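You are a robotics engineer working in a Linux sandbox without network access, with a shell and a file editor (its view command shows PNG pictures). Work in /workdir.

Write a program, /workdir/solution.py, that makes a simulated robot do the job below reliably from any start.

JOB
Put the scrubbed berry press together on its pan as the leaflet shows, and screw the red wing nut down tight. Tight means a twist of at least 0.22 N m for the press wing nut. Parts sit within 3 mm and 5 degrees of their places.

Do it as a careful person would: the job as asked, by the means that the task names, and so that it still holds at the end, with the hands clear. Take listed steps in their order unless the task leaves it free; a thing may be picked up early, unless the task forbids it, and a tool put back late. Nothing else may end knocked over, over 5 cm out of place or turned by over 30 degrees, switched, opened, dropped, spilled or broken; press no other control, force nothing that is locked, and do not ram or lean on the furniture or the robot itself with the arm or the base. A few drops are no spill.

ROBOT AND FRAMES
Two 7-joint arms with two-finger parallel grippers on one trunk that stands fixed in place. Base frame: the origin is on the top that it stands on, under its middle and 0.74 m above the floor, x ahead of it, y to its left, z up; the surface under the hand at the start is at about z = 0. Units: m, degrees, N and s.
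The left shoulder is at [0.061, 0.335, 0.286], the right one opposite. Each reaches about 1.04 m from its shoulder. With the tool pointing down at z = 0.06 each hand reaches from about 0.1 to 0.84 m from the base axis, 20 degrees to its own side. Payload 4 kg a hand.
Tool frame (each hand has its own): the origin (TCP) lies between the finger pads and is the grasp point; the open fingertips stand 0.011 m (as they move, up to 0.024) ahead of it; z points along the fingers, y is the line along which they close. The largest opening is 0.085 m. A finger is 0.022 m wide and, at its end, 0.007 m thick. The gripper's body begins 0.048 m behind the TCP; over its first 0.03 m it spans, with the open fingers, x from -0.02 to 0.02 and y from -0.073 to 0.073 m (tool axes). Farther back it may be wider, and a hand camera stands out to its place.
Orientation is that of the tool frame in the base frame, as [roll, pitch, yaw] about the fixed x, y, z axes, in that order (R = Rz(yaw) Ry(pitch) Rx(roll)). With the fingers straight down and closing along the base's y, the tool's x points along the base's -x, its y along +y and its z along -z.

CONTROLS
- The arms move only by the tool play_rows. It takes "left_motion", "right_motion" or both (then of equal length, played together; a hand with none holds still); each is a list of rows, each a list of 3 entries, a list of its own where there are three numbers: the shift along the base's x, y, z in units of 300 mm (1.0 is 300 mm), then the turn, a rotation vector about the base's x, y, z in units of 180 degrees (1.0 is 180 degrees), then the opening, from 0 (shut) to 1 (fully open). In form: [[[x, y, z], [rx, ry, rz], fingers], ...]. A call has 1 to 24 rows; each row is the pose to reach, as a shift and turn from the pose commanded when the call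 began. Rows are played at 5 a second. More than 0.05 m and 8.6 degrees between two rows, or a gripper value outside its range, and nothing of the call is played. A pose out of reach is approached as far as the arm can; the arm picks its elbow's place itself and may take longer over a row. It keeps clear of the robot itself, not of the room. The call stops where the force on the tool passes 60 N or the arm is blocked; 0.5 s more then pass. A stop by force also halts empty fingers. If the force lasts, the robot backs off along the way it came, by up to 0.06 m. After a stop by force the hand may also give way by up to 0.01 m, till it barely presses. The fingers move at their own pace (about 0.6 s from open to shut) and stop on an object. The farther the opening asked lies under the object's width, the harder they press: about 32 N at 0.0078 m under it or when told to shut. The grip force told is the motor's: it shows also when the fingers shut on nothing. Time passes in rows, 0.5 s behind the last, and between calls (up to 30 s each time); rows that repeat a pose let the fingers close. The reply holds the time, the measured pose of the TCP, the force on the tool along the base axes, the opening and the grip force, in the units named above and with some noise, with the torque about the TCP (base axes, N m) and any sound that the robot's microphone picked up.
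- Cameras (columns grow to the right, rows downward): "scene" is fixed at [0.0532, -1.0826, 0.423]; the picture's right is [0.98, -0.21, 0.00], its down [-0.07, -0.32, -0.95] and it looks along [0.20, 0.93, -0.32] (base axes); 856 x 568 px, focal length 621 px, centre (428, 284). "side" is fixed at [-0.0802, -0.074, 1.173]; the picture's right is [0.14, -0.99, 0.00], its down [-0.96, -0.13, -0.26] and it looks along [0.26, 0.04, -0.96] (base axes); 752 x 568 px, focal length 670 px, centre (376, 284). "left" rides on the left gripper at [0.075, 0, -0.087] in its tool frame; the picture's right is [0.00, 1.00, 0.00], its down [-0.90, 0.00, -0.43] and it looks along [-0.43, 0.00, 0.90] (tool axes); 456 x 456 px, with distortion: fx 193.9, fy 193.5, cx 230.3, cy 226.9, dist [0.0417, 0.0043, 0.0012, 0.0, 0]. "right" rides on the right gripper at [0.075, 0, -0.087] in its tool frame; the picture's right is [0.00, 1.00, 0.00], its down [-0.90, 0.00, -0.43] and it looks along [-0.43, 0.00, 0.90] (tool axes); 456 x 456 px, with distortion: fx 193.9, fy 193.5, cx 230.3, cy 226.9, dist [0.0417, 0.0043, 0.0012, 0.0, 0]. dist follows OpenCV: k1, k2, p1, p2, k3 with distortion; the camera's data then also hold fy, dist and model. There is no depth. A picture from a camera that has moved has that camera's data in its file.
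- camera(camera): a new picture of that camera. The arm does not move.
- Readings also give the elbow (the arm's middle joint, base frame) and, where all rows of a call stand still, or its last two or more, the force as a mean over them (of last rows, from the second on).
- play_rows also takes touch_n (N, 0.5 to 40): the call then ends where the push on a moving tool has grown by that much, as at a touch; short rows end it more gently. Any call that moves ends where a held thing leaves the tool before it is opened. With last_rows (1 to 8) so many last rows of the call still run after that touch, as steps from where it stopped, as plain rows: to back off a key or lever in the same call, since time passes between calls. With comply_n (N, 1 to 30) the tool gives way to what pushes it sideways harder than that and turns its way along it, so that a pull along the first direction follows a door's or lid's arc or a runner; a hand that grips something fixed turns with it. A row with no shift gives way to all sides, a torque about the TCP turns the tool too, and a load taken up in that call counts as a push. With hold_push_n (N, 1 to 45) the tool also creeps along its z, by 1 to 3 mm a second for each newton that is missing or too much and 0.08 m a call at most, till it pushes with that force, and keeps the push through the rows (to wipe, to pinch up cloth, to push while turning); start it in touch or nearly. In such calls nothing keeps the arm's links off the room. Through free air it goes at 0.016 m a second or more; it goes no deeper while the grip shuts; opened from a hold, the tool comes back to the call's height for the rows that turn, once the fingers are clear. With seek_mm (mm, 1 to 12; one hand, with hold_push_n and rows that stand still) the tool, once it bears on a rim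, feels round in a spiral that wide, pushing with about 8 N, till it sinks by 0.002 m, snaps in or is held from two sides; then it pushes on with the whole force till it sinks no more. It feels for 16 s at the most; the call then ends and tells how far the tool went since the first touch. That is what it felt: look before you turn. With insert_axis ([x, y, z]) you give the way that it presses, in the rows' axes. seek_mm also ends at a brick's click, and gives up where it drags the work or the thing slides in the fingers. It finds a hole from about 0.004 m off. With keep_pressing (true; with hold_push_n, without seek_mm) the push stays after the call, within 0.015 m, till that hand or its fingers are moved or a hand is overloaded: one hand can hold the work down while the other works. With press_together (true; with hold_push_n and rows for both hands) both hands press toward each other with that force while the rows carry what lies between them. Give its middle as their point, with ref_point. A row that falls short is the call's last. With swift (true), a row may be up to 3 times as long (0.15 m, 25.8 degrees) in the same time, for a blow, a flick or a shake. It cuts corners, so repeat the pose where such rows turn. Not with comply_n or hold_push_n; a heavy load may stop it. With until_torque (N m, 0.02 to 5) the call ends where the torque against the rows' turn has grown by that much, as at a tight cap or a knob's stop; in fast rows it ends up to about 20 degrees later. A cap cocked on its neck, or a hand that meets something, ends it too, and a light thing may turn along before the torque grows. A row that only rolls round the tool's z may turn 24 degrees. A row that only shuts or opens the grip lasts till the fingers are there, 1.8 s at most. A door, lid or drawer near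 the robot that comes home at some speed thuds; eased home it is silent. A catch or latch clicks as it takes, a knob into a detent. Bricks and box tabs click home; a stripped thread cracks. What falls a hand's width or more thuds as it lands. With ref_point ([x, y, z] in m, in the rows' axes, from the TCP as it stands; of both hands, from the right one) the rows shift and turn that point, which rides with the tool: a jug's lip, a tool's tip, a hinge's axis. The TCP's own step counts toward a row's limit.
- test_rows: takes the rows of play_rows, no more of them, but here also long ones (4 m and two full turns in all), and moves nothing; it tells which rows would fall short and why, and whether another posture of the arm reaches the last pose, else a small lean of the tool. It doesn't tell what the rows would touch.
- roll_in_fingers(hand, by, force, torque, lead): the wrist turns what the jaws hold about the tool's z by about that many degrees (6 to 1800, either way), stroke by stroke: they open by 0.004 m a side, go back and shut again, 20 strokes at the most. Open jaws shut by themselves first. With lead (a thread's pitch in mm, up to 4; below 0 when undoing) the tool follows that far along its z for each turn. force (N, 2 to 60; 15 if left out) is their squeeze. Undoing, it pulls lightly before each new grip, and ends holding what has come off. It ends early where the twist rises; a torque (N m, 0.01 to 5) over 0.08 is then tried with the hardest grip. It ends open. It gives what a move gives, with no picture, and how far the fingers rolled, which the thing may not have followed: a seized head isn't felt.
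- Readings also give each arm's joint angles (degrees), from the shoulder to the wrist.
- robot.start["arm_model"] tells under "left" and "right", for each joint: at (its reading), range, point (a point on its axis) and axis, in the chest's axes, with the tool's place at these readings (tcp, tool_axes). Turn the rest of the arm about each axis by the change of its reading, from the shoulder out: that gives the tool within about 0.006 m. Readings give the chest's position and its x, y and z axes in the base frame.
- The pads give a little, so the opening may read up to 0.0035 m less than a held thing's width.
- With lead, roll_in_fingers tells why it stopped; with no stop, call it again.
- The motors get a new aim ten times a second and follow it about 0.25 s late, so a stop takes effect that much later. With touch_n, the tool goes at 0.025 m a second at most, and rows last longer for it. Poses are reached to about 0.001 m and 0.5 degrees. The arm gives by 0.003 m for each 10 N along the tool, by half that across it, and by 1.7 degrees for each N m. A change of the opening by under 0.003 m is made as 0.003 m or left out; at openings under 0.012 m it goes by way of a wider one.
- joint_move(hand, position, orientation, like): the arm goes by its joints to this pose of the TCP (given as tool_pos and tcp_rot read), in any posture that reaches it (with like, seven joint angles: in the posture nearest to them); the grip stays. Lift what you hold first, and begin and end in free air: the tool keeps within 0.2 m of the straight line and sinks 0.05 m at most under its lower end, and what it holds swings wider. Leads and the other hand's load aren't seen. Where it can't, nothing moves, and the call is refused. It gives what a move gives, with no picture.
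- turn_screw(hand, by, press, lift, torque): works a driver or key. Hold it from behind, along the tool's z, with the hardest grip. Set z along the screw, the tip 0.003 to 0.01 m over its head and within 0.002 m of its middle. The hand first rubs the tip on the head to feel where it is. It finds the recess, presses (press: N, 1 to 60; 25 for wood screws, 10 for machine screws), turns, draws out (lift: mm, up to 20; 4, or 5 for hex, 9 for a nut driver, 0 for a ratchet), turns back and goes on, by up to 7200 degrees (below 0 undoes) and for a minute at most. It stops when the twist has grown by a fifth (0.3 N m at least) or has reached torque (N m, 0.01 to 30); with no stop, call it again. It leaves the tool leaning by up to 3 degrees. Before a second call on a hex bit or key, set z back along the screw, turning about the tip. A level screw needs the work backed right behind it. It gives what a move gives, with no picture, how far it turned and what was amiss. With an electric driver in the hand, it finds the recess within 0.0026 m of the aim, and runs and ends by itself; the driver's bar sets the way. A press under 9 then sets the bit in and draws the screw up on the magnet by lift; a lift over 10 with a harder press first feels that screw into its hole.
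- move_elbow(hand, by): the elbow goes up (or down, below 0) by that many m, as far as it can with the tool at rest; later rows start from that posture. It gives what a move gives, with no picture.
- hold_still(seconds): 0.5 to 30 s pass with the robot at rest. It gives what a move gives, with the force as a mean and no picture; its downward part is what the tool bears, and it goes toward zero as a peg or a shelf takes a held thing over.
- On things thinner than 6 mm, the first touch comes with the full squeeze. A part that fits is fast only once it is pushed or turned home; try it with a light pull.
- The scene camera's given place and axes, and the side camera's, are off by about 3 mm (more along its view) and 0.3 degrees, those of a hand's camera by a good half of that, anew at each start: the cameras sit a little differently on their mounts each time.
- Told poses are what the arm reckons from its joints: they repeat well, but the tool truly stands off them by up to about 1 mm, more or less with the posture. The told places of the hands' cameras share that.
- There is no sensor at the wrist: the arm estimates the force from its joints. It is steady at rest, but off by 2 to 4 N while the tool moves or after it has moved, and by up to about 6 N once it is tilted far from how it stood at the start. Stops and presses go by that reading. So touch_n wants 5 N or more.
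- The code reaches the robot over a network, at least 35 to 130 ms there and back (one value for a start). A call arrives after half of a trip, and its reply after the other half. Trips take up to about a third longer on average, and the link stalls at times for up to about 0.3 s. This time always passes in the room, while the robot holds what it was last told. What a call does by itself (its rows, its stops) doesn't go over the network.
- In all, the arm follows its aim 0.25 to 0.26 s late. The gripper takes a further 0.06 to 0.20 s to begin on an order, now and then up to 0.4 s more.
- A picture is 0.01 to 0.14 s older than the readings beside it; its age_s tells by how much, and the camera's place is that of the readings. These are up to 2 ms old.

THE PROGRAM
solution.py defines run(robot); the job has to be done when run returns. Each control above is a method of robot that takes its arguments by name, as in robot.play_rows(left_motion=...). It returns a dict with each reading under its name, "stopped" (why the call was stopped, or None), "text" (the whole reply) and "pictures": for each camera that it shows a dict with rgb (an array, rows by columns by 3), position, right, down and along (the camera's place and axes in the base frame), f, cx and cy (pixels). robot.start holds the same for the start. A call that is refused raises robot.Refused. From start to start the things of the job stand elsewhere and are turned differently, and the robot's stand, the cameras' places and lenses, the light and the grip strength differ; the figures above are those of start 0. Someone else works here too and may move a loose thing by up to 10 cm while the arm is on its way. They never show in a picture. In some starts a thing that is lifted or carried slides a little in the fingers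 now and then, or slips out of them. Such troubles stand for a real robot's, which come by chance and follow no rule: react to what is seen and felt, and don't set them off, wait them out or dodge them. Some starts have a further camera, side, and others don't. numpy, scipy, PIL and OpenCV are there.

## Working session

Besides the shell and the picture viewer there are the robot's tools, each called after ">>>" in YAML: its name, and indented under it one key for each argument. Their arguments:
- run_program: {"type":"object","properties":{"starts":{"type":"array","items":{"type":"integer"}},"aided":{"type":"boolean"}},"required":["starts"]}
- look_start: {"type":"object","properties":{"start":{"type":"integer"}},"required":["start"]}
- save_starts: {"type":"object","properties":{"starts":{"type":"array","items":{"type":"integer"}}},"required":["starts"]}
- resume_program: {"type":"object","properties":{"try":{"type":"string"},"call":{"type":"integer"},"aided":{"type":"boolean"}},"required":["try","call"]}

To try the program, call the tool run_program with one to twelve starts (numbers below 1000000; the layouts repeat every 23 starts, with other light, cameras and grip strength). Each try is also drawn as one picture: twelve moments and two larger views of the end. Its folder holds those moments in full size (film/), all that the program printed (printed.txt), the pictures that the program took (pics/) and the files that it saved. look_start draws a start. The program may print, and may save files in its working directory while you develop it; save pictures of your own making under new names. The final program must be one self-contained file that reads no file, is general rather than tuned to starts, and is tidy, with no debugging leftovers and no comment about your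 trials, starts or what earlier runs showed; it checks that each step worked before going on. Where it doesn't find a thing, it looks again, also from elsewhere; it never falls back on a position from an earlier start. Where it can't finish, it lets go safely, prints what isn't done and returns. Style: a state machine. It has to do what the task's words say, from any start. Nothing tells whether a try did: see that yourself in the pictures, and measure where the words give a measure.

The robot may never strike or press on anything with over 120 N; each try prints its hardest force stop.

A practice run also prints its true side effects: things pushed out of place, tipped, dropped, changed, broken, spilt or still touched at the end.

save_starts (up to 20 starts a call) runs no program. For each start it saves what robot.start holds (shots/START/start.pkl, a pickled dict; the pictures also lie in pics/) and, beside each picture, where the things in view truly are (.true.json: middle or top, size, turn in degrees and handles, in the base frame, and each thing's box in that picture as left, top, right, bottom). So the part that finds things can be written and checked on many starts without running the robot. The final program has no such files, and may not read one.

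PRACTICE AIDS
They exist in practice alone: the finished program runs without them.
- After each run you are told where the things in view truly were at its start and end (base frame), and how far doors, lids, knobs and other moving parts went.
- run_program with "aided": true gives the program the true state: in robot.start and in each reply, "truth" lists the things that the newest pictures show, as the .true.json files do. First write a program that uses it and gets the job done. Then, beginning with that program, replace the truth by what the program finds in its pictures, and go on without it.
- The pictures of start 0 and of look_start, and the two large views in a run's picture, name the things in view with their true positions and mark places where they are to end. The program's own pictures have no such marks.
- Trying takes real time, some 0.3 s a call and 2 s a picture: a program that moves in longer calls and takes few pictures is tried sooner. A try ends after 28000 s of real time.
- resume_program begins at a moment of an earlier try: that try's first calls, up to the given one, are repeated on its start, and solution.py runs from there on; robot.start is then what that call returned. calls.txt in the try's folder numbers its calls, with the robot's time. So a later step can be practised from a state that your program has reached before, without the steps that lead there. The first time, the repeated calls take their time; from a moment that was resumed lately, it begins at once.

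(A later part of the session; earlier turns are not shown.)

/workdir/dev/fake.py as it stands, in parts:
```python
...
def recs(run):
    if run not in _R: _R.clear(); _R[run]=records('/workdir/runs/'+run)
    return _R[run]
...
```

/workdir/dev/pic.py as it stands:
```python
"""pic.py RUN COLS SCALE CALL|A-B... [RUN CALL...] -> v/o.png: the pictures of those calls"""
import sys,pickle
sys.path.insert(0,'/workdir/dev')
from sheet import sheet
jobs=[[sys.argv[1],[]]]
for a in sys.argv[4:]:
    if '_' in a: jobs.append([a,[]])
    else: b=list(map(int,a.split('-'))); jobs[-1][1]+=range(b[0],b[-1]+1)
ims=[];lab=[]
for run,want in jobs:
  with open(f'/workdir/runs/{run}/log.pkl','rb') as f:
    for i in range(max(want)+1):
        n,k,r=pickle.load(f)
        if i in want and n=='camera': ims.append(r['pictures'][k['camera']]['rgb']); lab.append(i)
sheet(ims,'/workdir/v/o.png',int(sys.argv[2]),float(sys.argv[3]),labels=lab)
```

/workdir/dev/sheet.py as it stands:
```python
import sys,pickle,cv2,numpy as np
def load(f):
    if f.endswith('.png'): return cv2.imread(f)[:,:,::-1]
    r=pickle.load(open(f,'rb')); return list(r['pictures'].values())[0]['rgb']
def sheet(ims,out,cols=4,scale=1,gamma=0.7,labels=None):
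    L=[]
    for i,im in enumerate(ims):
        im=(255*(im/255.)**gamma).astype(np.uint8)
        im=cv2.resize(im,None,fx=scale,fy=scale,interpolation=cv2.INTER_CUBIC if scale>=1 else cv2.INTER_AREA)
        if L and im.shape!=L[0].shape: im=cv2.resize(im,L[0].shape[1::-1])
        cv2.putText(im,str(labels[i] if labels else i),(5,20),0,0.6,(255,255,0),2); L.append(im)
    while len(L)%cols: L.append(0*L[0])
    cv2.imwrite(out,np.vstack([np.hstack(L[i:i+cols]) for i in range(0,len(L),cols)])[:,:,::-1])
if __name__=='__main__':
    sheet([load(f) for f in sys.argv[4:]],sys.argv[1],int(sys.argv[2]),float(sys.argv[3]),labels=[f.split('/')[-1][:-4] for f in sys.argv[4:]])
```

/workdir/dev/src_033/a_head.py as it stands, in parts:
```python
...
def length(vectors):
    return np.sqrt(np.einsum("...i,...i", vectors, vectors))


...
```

```bash
cd /workdir; cd dev; cat > moved.py <<'EOF'
"""things that moved on the bench while no hand was near them (by truth): RUN..."""
from fake import *
for run in sys.argv[1:]:
    R=recs(run); last={}
    for i,(n,kw,r) in enumerate(R):
        if not isinstance(r,dict): continue
        if 'left_tool_pos' in r: rd=r
        T=r.get('truth') or []
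        for name,k in (('oak stave',8),('wooden press plate',1),('basket hoop',1),('spacer block',3),('drain plate',1),('thrust collar',1)):
            C=np.array([t['centre'] for t in T if t['name']==name])
            if len(C)!=k: continue
            if name in last:
                d=length(C[:,None]-last[name][0]).min(1); c=C[d.argmax()]
                if d.max()>.003: print(run,name,'moved',round(d.max()*1e3),'between',last[name][1],i,'nearest TCP',round(1e3*min(length(np.array(rd[h+'_tool_pos'])-c) for h in('left','right'))))
            last[name]=(C,i)
EOF
python3 moved.py 037_start11 037_start20 037_start12 037_start16 037_start21| head; cd ..; for s in 12 16 20 21 5 11; do echo == $s; grep -E 'DROP u|Setback|Not done' runs/037_start$s/printed.txt | cut -c1-130 | uniq -c | head -8; done; for s in 12 16 20 21 5 11; do grep -oE 'F \[[^]]*\]' runs/037_start$s/printed.txt | python3 -c "
import sys,numpy as np
F=np.array([eval(l[2:]) for l in sys.stdin]); print(round(np.linalg.norm(F,axis=1).max(),1),end=' ')"; done
```

```text
037_start11 spacer block moved 59 between 195 196 nearest TCP 82
037_start11 spacer block moved 25 between 197 198 nearest TCP 304
== 12
      1 @37 DROP under rim strainer 0.1 True
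      1 Setback in approach: the strainer is not where it was
      2 Setback in search: the strainer was not found
== 16
      1 @36 DROP under rim strainer 0.1 True
      1 Setback in approach: the strainer is not where it was
      3 Setback in search: the strainer was not found
== 20
      1 @36 DROP under rim strainer 0.1 True
      1 Setback in approach: the strainer is not where it was
      3 Setback in search: the strainer was not found
      2 Setback in approach: the strainer is not where it was
== 21
      1 @38 DROP under rim strainer 0.111 True
      1 Setback in approach: the strainer is not where it was
      1 Setback in search: the strainer was not found
== 5
      1 @39 DROP under rim strainer 0.1 True
      1 Setback in carry: x13 no way
      1 Setback in carry: no way to the seat of the strainer
== 11
      1 @42 DROP under rim strainer 0.1 True
      1 Setback in approach: the strainer is not where it was
      3 Setback in search: the strainer was not found
6.0 5.1 8.3 4.6 3.6 9.3 
```

```bash
cd /workdir; grep -E '^   #(19[2-9]|200) ' runs/037_start11/printed.txt | cut -c1-230; python3 dev/pic.py 037_start11 3 1 194 197 202 2>&1 | tail -2
```

```text
   #192 camera {'camera': 'left'} 
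   #193 430.4s(535) play_ l 5  [0.0879, -0.1245, 0.3104] [-179.9, 14.9, 149.4] F [-1.0, -1.6, -0.1] T [0.18, 0.01, 0.16] w 0.0846 0.1 q [57, 25, -58, 88, 37, 78, 91]   
   #194 436.6s(541) joint l 0 {'like': [53, 38, -58, 69, 29, 98, 164]} [0.1309, -0.1197, 0.3098] [179.8, -10.0, 90.3] F [-1.3, -0.4, 0.8] T [0.04, -0.13, 0.08] w 0.0846 0.1 q [53, 39, -59, 69, 30, 99, 163]   
   #195 439.0s(543) play_ l 5  [0.1315, -0.1203, 0.136] [179.8, -9.9, 90.3] F [-1.6, -0.2, -0.1] T [0.28, -0.23, -0.18] w 0.0846 0.0 q [53, 49, -53, 87, 37, 74, 157]   
   #196 441.8s(545) play_ l 11 {'touch_n': 7.0} [0.1315, -0.1202, 0.0826] [179.8, -10.0, 90.3] F [-0.7, -0.2, 0.4] T [0.05, -0.05, -0.05] w 0.0846 0.2 q [54, 53, -50, 90, 41, 68, 154]   
   #197 camera {'camera': 'left'} 
   #198 444.5s(549) play_ l 6  [0.1315, -0.1201, 0.3098] [-180.0, -10.1, 89.9] F [-0.3, -0.9, -0.2] T [0.24, 0.03, 0.01] w 0.0846 0.0 q [53, 39, -59, 68, 30, 99, 164]   
   #199 447.8s(552) joint l 0 {'like': [5, 33, -50, 85, 17, 79, 124]} [0.3879, 0.0564, 0.2516] [-179.9, -10.0, -179.8] F [-0.5, -0.7, -1.8] T [0.16, -0.06, -0.01] w 0.0846 0.1 q [6, 33, -49, 85, 17, 79, 124]   
   #200 camera {'camera': 'left'} 
```

```bash
cd /workdir; cat src/a_head.py src/b_kin.py src/c_shapes.py; ./build.sh; python3 -m pyflakes solution.py 2>&1 | head; python3 - <<'EOF'
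import re,ast
s=open('/workdir/solution.py').read()
t=ast.parse(s)
names=[n.name for n in ast.walk(t) if isinstance(n,(ast.FunctionDef,ast.ClassDef))]+[x.id for n in t.body if isinstance(n,ast.Assign) for x in n.targets if isinstance(x,ast.Name)]
print('unused',[n for n in set(names) if len(re.findall(r'\b'+n+r'\b',s))<2])
print([l for l in s.split('\n') if 'print(' in l or 'open(' in l or 'truth' in l])
EOF
```

```text
"""Assembles the berry press on its pan and screws the wing nut down.

The parts are found with the hand cameras by fitting their known shapes to the
edges in the pictures. Each grasp is planned on a model of the arms and of what
stands on the table. A state machine (class Job) takes the parts in the
leaflet's order and checks each one before it goes on.

Lengths are in metres and angles in degrees, joint angles in radians.
"""
import itertools
from collections import Counter
from contextlib import suppress
from dataclasses import dataclass, field, replace
from functools import cache, cached_property

import cv2
import numpy as np
from scipy.spatial import cKDTree
from scipy.spatial.transform import Rotation

UP = np.array([0.0, 0.0, 1.0])


# ---------------------------------------------------------------- poses

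def shift(x=0.0, y=0.0, z=0.0):
    pose = np.eye(4)
    pose[:3, 3] = x, y, z
    return pose


def turn(axis, degrees):
    i, j = {"x": (1, 2), "y": (2, 0), "z": (0, 1)}[axis]
    cos, sin = np.cos(np.radians(degrees)), np.sin(np.radians(degrees))
    pose = np.eye(4)
    pose[[i, i, j, j], [i, j, i, j]] = cos, -sin, sin, cos
    return pose


def inverse(pose):
    return np.linalg.inv(pose)


def apply(pose, points):
    return np.asarray(points) @ pose[:3, :3].T + pose[:3, 3]


def nudged(pose, change):
    """The pose shifted and turned about its own origin, in the outer frame's axes."""
    new = pose.copy()
    new[:3, :3] = Rotation.from_rotvec(change[3:], degrees=True).as_matrix() @ pose[:3, :3]
    new[:3, 3] += change[:3]
    return new


def swivelled(pose, pivot, twist):
    """The pose turned about the point pivot by the rotation vector twist."""
    return nudged(shift(*pivot), np.append(np.zeros(3), twist)) @ shift(*-np.array(pivot)) @ pose


def difference(goal, start):
    """The change that nudges start onto goal."""
    twist = Rotation.from_matrix(goal[..., :3, :3] @ np.swapaxes(start[..., :3, :3], -1, -2))
    return np.concatenate([goal[..., :3, 3] - start[..., :3, 3], twist.as_rotvec(degrees=True)], axis=-1)


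def length(vectors):
    return np.sqrt(np.einsum("...i,...i", vectors, vectors))


def unit(vectors):
    return vectors / np.maximum(length(vectors), 1e-12)[..., None]


def wrapped(degrees, period=360.0):
    return (degrees + period / 2) % period - period / 2


def heading(vector):
    return np.degrees(np.arctan2(vector[1], vector[0]))


def angle_between(a, b):
    return np.degrees(np.arccos(np.clip(unit(a) @ unit(b), -1, 1)))


def first(items):
    return items[0]


def aimed(azimuth, tilt=0.0):
    """A tool that points down, then swung by tilt toward azimuth, its camera on that side."""
    return turn("z", azimuth) @ turn("y", -tilt) @ turn("x", 180)


# ---------------------------------------------------------------- the robot's body

FULL_OPENING = 0.085


def fingertip(opening):
    """How far the fingertips stand ahead of the TCP."""
    return np.sqrt(0.0572 ** 2 - (opening / 2 - 0.0052) ** 2) - 0.0325


def hand_spheres(opening):
    """The gripper, its camera and the wrist as spheres (x, y, z, radius) in the tool frame."""
    y, tip, share = opening / 2, fingertip(opening), opening / FULL_OPENING
    knee = (0.007, y + 0.025, tip - 0.047, 0.008)
    quarter = [(0.007, y + 0.0035, tip - 0.004, 0.004), (0.0, y + 0.0035, tip - 0.004, 0.004),
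               *np.linspace((0.004, y + 0.007, tip - 0.013, 0.007), (0.004, y + 0.007, tip - 0.033, 0.007), 3),
               *np.linspace(knee, (0.007, 0.058 + 0.006 * share, -0.062 - 0.026 * share, 0.008), 5),
               *np.linspace((0.012, y + 0.008, tip - 0.046, 0.008), (0.012, 0.013, -0.079, 0.008), 5)]
    half = [(0, 0.012, -0.068, 0.02), (0, 0.024, -0.088, 0.02), (0.024, 0.012, -0.112, 0.015),
            (-0.044, 0.011, -0.093, 0.015), (-0.044, 0.011, -0.11, 0.015), (0.062, 0.028, -0.155, 0.022)]
    middle = [(0.084, 0, -0.099, 0.019), (0.055, 0, -0.113, 0.01), (0.062, 0, -0.155, 0.022),
              (0, 0, -0.125, 0.04), (0, 0, -0.16, 0.042), (0, 0, -0.2, 0.045), (0, 0, -0.25, 0.055)]
    half += [(side * x, y, z, radius) for x, y, z, radius in quarter for side in (-1, 1)]
    return np.array(middle + [(x, side * y, z, radius) for x, y, z, radius in half for side in (-1, 1)])


class Kinematics:
    """One arm's joints. The methods work on many postures (rows of joint angles) at once."""

    LINK_RADIUS = 0.065

    def __init__(self, start, hand):
        model = start["arm_model"][hand]
        chest = np.eye(4)
        chest[:3, :3], chest[:3, 3] = np.transpose(start["chest axes"]), start["chest position"]
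        tool = np.eye(4)
        tool[:3, :3] = Rotation.from_matrix(np.transpose(model["tool_axes"])).as_matrix()
        tool[:3, 3] = model["tcp"]
        self.tool = chest @ tool
        self.zero = np.radians(model["at"])
        self.low, self.high = np.radians(model["range"]).T
        self.points = apply(chest, model["point"])
        self.axes = unit(np.array(model["axis"]) @ chest[:3, :3].T)
        self.skews = np.array([np.cross(np.eye(3), axis) for axis in self.axes])
        self.shoulder = self.points[1]

    def chain(self, postures):
        """The tool's pose, and a point and the axis of each joint."""
        count = len(postures)
        angles = (postures - self.zero)[:, :, None, None]
        turns = np.eye(3) + np.sin(angles) * self.skews + (1 - np.cos(angles)) * (self.skews @ self.skews)
        frames = np.tile(np.eye(4), (count, 7, 1, 1))
        frames[..., :3, :3] = turns
        frames[..., :3, 3] = self.points - np.einsum("njab,jb->nja", turns, self.points)
        for joint in range(1, 7):
            frames[:, joint] = frames[:, joint - 1] @ frames[:, joint]
        points = np.einsum("njab,jb->nja", frames[..., :3, :3], self.points) + frames[..., :3, 3]
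        return frames[:, 6] @ self.tool, points, np.einsum("njab,jb->nja", frames[..., :3, :3], self.axes)

    def pose(self, posture):
        return self.chain(posture[None])[0][0]

    def follow(self, postures, goals, steps):
        """Postures that reach the goals with the least joint motion, as the arm does in rows."""
        for _ in range(steps):
            tools, points, axes = self.chain(postures)
            error = difference(goals, tools)
            error[:, 3:] = np.radians(error[:, 3:])
            columns = np.concatenate([np.cross(axes, tools[:, None, :3, 3] - points), axes], axis=2)
            damped = columns.transpose(0, 2, 1) @ columns + 1e-4 * np.eye(6)
            step = (columns @ np.linalg.solve(damped, error[..., None]))[..., 0]
            postures = postures + step / np.maximum(1, np.abs(step).max(axis=1) / 0.5)[:, None]
        return postures

    def reaches(self, postures, goals):
        error = difference(goals, self.chain(postures)[0])
        return (length(error[:, :3]) < 0.002) & (length(error[:, 3:]) < 1.0)

    def leeway(self, postures):
        """Degrees to the nearest joint limit."""
        return np.degrees(np.minimum(postures - self.low, self.high - postures).min(axis=1))

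    def solutions(self, goals, swivels=(-50, 0, 50)):
        """Elbow-up postures for the goals, and which goal each one reaches."""
        which, swivel = np.array(list(itertools.product(range(len(goals)), swivels))).T
        goals = goals[which]
        reach = length(self.tool[:3, 3] - self.points[5])
        wrists = goals[:, :3, 3] - reach * goals[:, :3, 2]
        postures = np.tile(np.radians([0.0, 25, 0, 100, 0, 55, 0]), (len(goals), 1))
        postures[:, 0] = np.radians(self.axes[0, 2] * heading((wrists - self.shoulder).T) + swivel)
        postures[:, 2] = np.radians(swivel)
        for _ in range(12):
            _, points, axes = self.chain(postures)
            columns = np.cross(axes, points[:, 5:6] - points)[:, [0, 1, 3]]
            damped = columns @ columns.transpose(0, 2, 1) + 1e-3 * np.eye(3)
            step = np.linalg.solve(damped, columns @ (wrists - points[:, 5])[..., None])[..., 0]
            postures[:, [0, 1, 3]] += np.clip(step, -0.4, 0.4)
        for joint in (4, 5, 6):
            tools, _, axes = self.chain(postures)
            axis, column = axes[:, joint], 0 if joint == 6 else 2
            now, wanted = np.cross(axis, tools[:, :3, column]), np.cross(axis, goals[:, :3, column])
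            postures[:, joint] += np.arctan2((np.cross(now, wanted) * axis).sum(1), (now * wanted).sum(1))
        flipped = postures * [1, 1, 1, 1, 1, -1, 1] + [0, 0, 0, 0, np.pi, 0, np.pi]
        goals, which = np.concatenate([goals, goals]), np.concatenate([which, which])
        postures = wrapped(self.follow(np.concatenate([postures, flipped]), goals, 3), 2 * np.pi)
        good = self.reaches(postures, goals) & (self.leeway(postures) > 3)
        return postures[good], which[good]

    def spheres(self, postures, carried):
        """The hand's and the links' spheres; carried holds those that ride with the tool."""
        tools, points, _ = self.chain(postures)
        carried = np.broadcast_to(carried, (len(postures),) + carried.shape[-2:])
        hand = carried.copy()
        hand[..., :3] = carried[..., :3] @ tools[:, :3, :3].transpose(0, 2, 1) + tools[:, None, :3, 3]
        shoulder, elbow, wrist = points[:, 1:2], points[:, 3:4], points[:, 5:6]
        centres = np.concatenate([shoulder + np.linspace(0, 1, 7)[:, None] * (elbow - shoulder),
                                  elbow + np.linspace(0.2, 1, 5)[:, None] * (wrist - elbow)], axis=1)
        return hand, np.pad(centres, ((0, 0), (0, 0), (0, 1)), constant_values=self.LINK_RADIUS)


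# ---------------------------------------------------------------- shapes

EDGE_SPACING = 0.0025


def segment(a, b):
    """Points along an edge, each followed by the edge's direction."""
    a, b = np.asarray(a, float), np.asarray(b, float)
    count = int(np.clip(length(b - a) / EDGE_SPACING, 2, 40))
    shares = np.arange(1, count)[:, None] / count
    return np.hstack([a + shares * (b - a), np.tile(unit(b - a), (count - 1, 1))])


def circle(centre, radius, u=(1, 0, 0), v=(0, 1, 0)):
    angles = np.linspace(0, 2 * np.pi, int(np.clip(2 * np.pi * radius / EDGE_SPACING, 28, 96)), endpoint=False)
    cos, sin = np.cos(angles)[:, None], np.sin(angles)[:, None]
    return np.hstack([centre + radius * (cos * u + sin * v), cos * v - sin * u])


def outside(*gaps):
    """The signed distance to a solid, from the signed distances to its slabs."""
    return np.sqrt(sum(np.maximum(gap, 0) ** 2 for gap in gaps)) + np.minimum(np.maximum.reduce(gaps), 0)


class Tube:
    """A round tube or disc about the z axis."""

    def __init__(self, inner, outer, bottom, top, at=(0.0, 0.0)):
        self.inner, self.outer, self.bottom, self.top, self.at = inner, outer, bottom, top, at
        self.rims = [circle(np.array([*at, z]), radius) for radius in (inner, outer) if radius for z in (bottom, top)]

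    def distance(self, points):
        radius, z = np.hypot(points[..., 0] - self.at[0], points[..., 1] - self.at[1]), points[..., 2]
        across = np.maximum(radius - self.outer, self.inner - radius) if self.inner else radius - self.outer
        return outside(across, np.maximum(z - self.top, self.bottom - z))

    def edges(self, eye):
        to_eye = eye[:2] - self.at
        if length(to_eye) <= self.outer:
            return self.rims
        sides = np.arctan2(to_eye[1], to_eye[0]) + np.array([-1, 1]) * np.arccos(self.outer / length(to_eye))
        feet = self.at + self.outer * np.column_stack([np.cos(sides), np.sin(sides)])
        return self.rims + [segment([*foot, self.bottom], [*foot, self.top]) for foot in feet]


class Octagon:
    """An eight-sided tube about the z axis, measured to its flats; one flat faces x."""

    def __init__(self, inner, outer, bottom, top):
        self.inner, self.outer, self.bottom, self.top = inner, outer, bottom, top
        half = np.tan(np.pi / 8)
        self.rims = [segment(*apply(turn("z", angle), [(flat, -half * flat, z), (flat, half * flat, z)]))
                     for flat in (inner, outer) for z in (bottom, top) for angle in range(0, 360, 45)]

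    def distance(self, points):
        x, y, z = np.abs(points[..., 0]), np.abs(points[..., 1]), points[..., 2]
        flat = np.maximum(np.maximum(x, y), (x + y) / np.sqrt(2))
        return outside(np.maximum(flat - self.outer, self.inner - flat), np.maximum(z - self.top, self.bottom - z))

    def edges(self, eye):
        return self.rims


class Block:
    def __init__(self, size, pose):
        self.half, self.to_local = np.array(size) / 2, inverse(pose)
        corners = np.array(list(itertools.product(*[sorted({-half, half}) for half in self.half])))
        self.rims = [segment(*apply(pose, [a, b]))
                     for a, b in itertools.combinations(corners, 2) if (a != b).sum() == 1]

    def distance(self, points):
        return outside(*np.moveaxis(np.abs(apply(self.to_local, points)) - self.half, -1, 0))

    def edges(self, eye):
        return self.rims


class Rod:
    def __init__(self, a, b, radius):
        self.a, self.b, self.radius = np.array(a, float), np.array(b, float), radius

    def distance(self, points):
        span = self.b - self.a
        share = np.clip((points - self.a) @ span / (span @ span), 0, 1)
        return length(points - self.a - share[..., None] * span) - self.radius

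    def edges(self, eye):
        side = self.radius * unit(np.cross(self.b - self.a, eye - self.a))
        return [segment(self.a + offset, self.b + offset) for offset in (side, -side)]


class Ball:
    def __init__(self, centre, radius):
        self.centre, self.radius = np.array(centre, float), radius

    def distance(self, points):
        return length(points - self.centre) - self.radius

    def edges(self, eye):
        _, u, v = np.linalg.svd((eye - self.centre)[None])[2]
        return [circle(self.centre, self.radius, u, v)]


class Shape:
    """A union of solids. Its edges are theirs, unless others are given."""

    def __init__(self, *solids, edges=None):
        self.solids, self.fixed_edges = solids, edges
        self.hulls = [np.vstack([edge[:, :3] for eye in 5 * np.eye(3) + 0.1 for edge in solid.edges(eye)])
                      for solid in solids]
        self.points = np.vstack(self.hulls)
        self.middle = (self.points.min(axis=0) + self.points.max(axis=0)) / 2
        self.radius = length(self.points - self.middle).max()

    def distance(self, points):
        return np.minimum.reduce([solid.distance(points) for solid in self.solids])

    def edges(self, eye):
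        return self.fixed_edges or [edge for solid in self.solids for edge in solid.edges(eye)]
2215 solution.py
python3.13: No module named pyflakes
unused []
['                print(f"Setback in {state.__name__}: {setback}")', '            print("Not done. Not in place: " + ", ".join(f"{count} x {name}" for name, count in left.items()) + ".")', '            print(f"The press is put together. Its wing nut is down and took {self.task.torque:.2f} N m.")']
```

```bash
cd /workdir; grep -l Traceback runs/03*/printed.txt; tail -3 solution.py; md5sum solution.py; cp solution.py dev/final_038.py; cat dev/judge.py; df -h /workdir | tail -1
```

```text
runs/030_start62/printed.txt
runs/030_start63/printed.txt
runs/030_start64/printed.txt
runs/030_start65/printed.txt
runs/030_start66/printed.txt
runs/030_start67/printed.txt
runs/030_start68/printed.txt
runs/030_start69/printed.txt
runs/030_start70/printed.txt
runs/030_start71/printed.txt
runs/030_start72/printed.txt
runs/030_start73/printed.txt

def run(robot):
    Job(robot).run()
33495f9961981eaee78401e1a213a7a9  solution.py
"""short verdict per run dir: closing line, setbacks, cpu, and the last truths of seated parts"""
import sys,glob,re
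for d in sorted(glob.glob(f'/workdir/runs/{sys.argv[1]}_*'),key=lambda d:int(d.split('start')[-1])):
    L=[l.strip() for l in open(d+'/printed.txt') if l.strip()]
    sb=[re.sub(r'^Setback in ','',l)[:60] for l in L if l.startswith('Setback')]
    end=[l for l in L if l.startswith(('The press','Not done')) or 'Error' in l or 'HOOKERR' in l]
    print(d.split('/')[-1],end[-1][-60:] if end else '??','| probes',sum(' PROBE ' in l for l in L),'|',sb[:6],len(sb))
/dev/vda        252G   18G   64G  22% /
```

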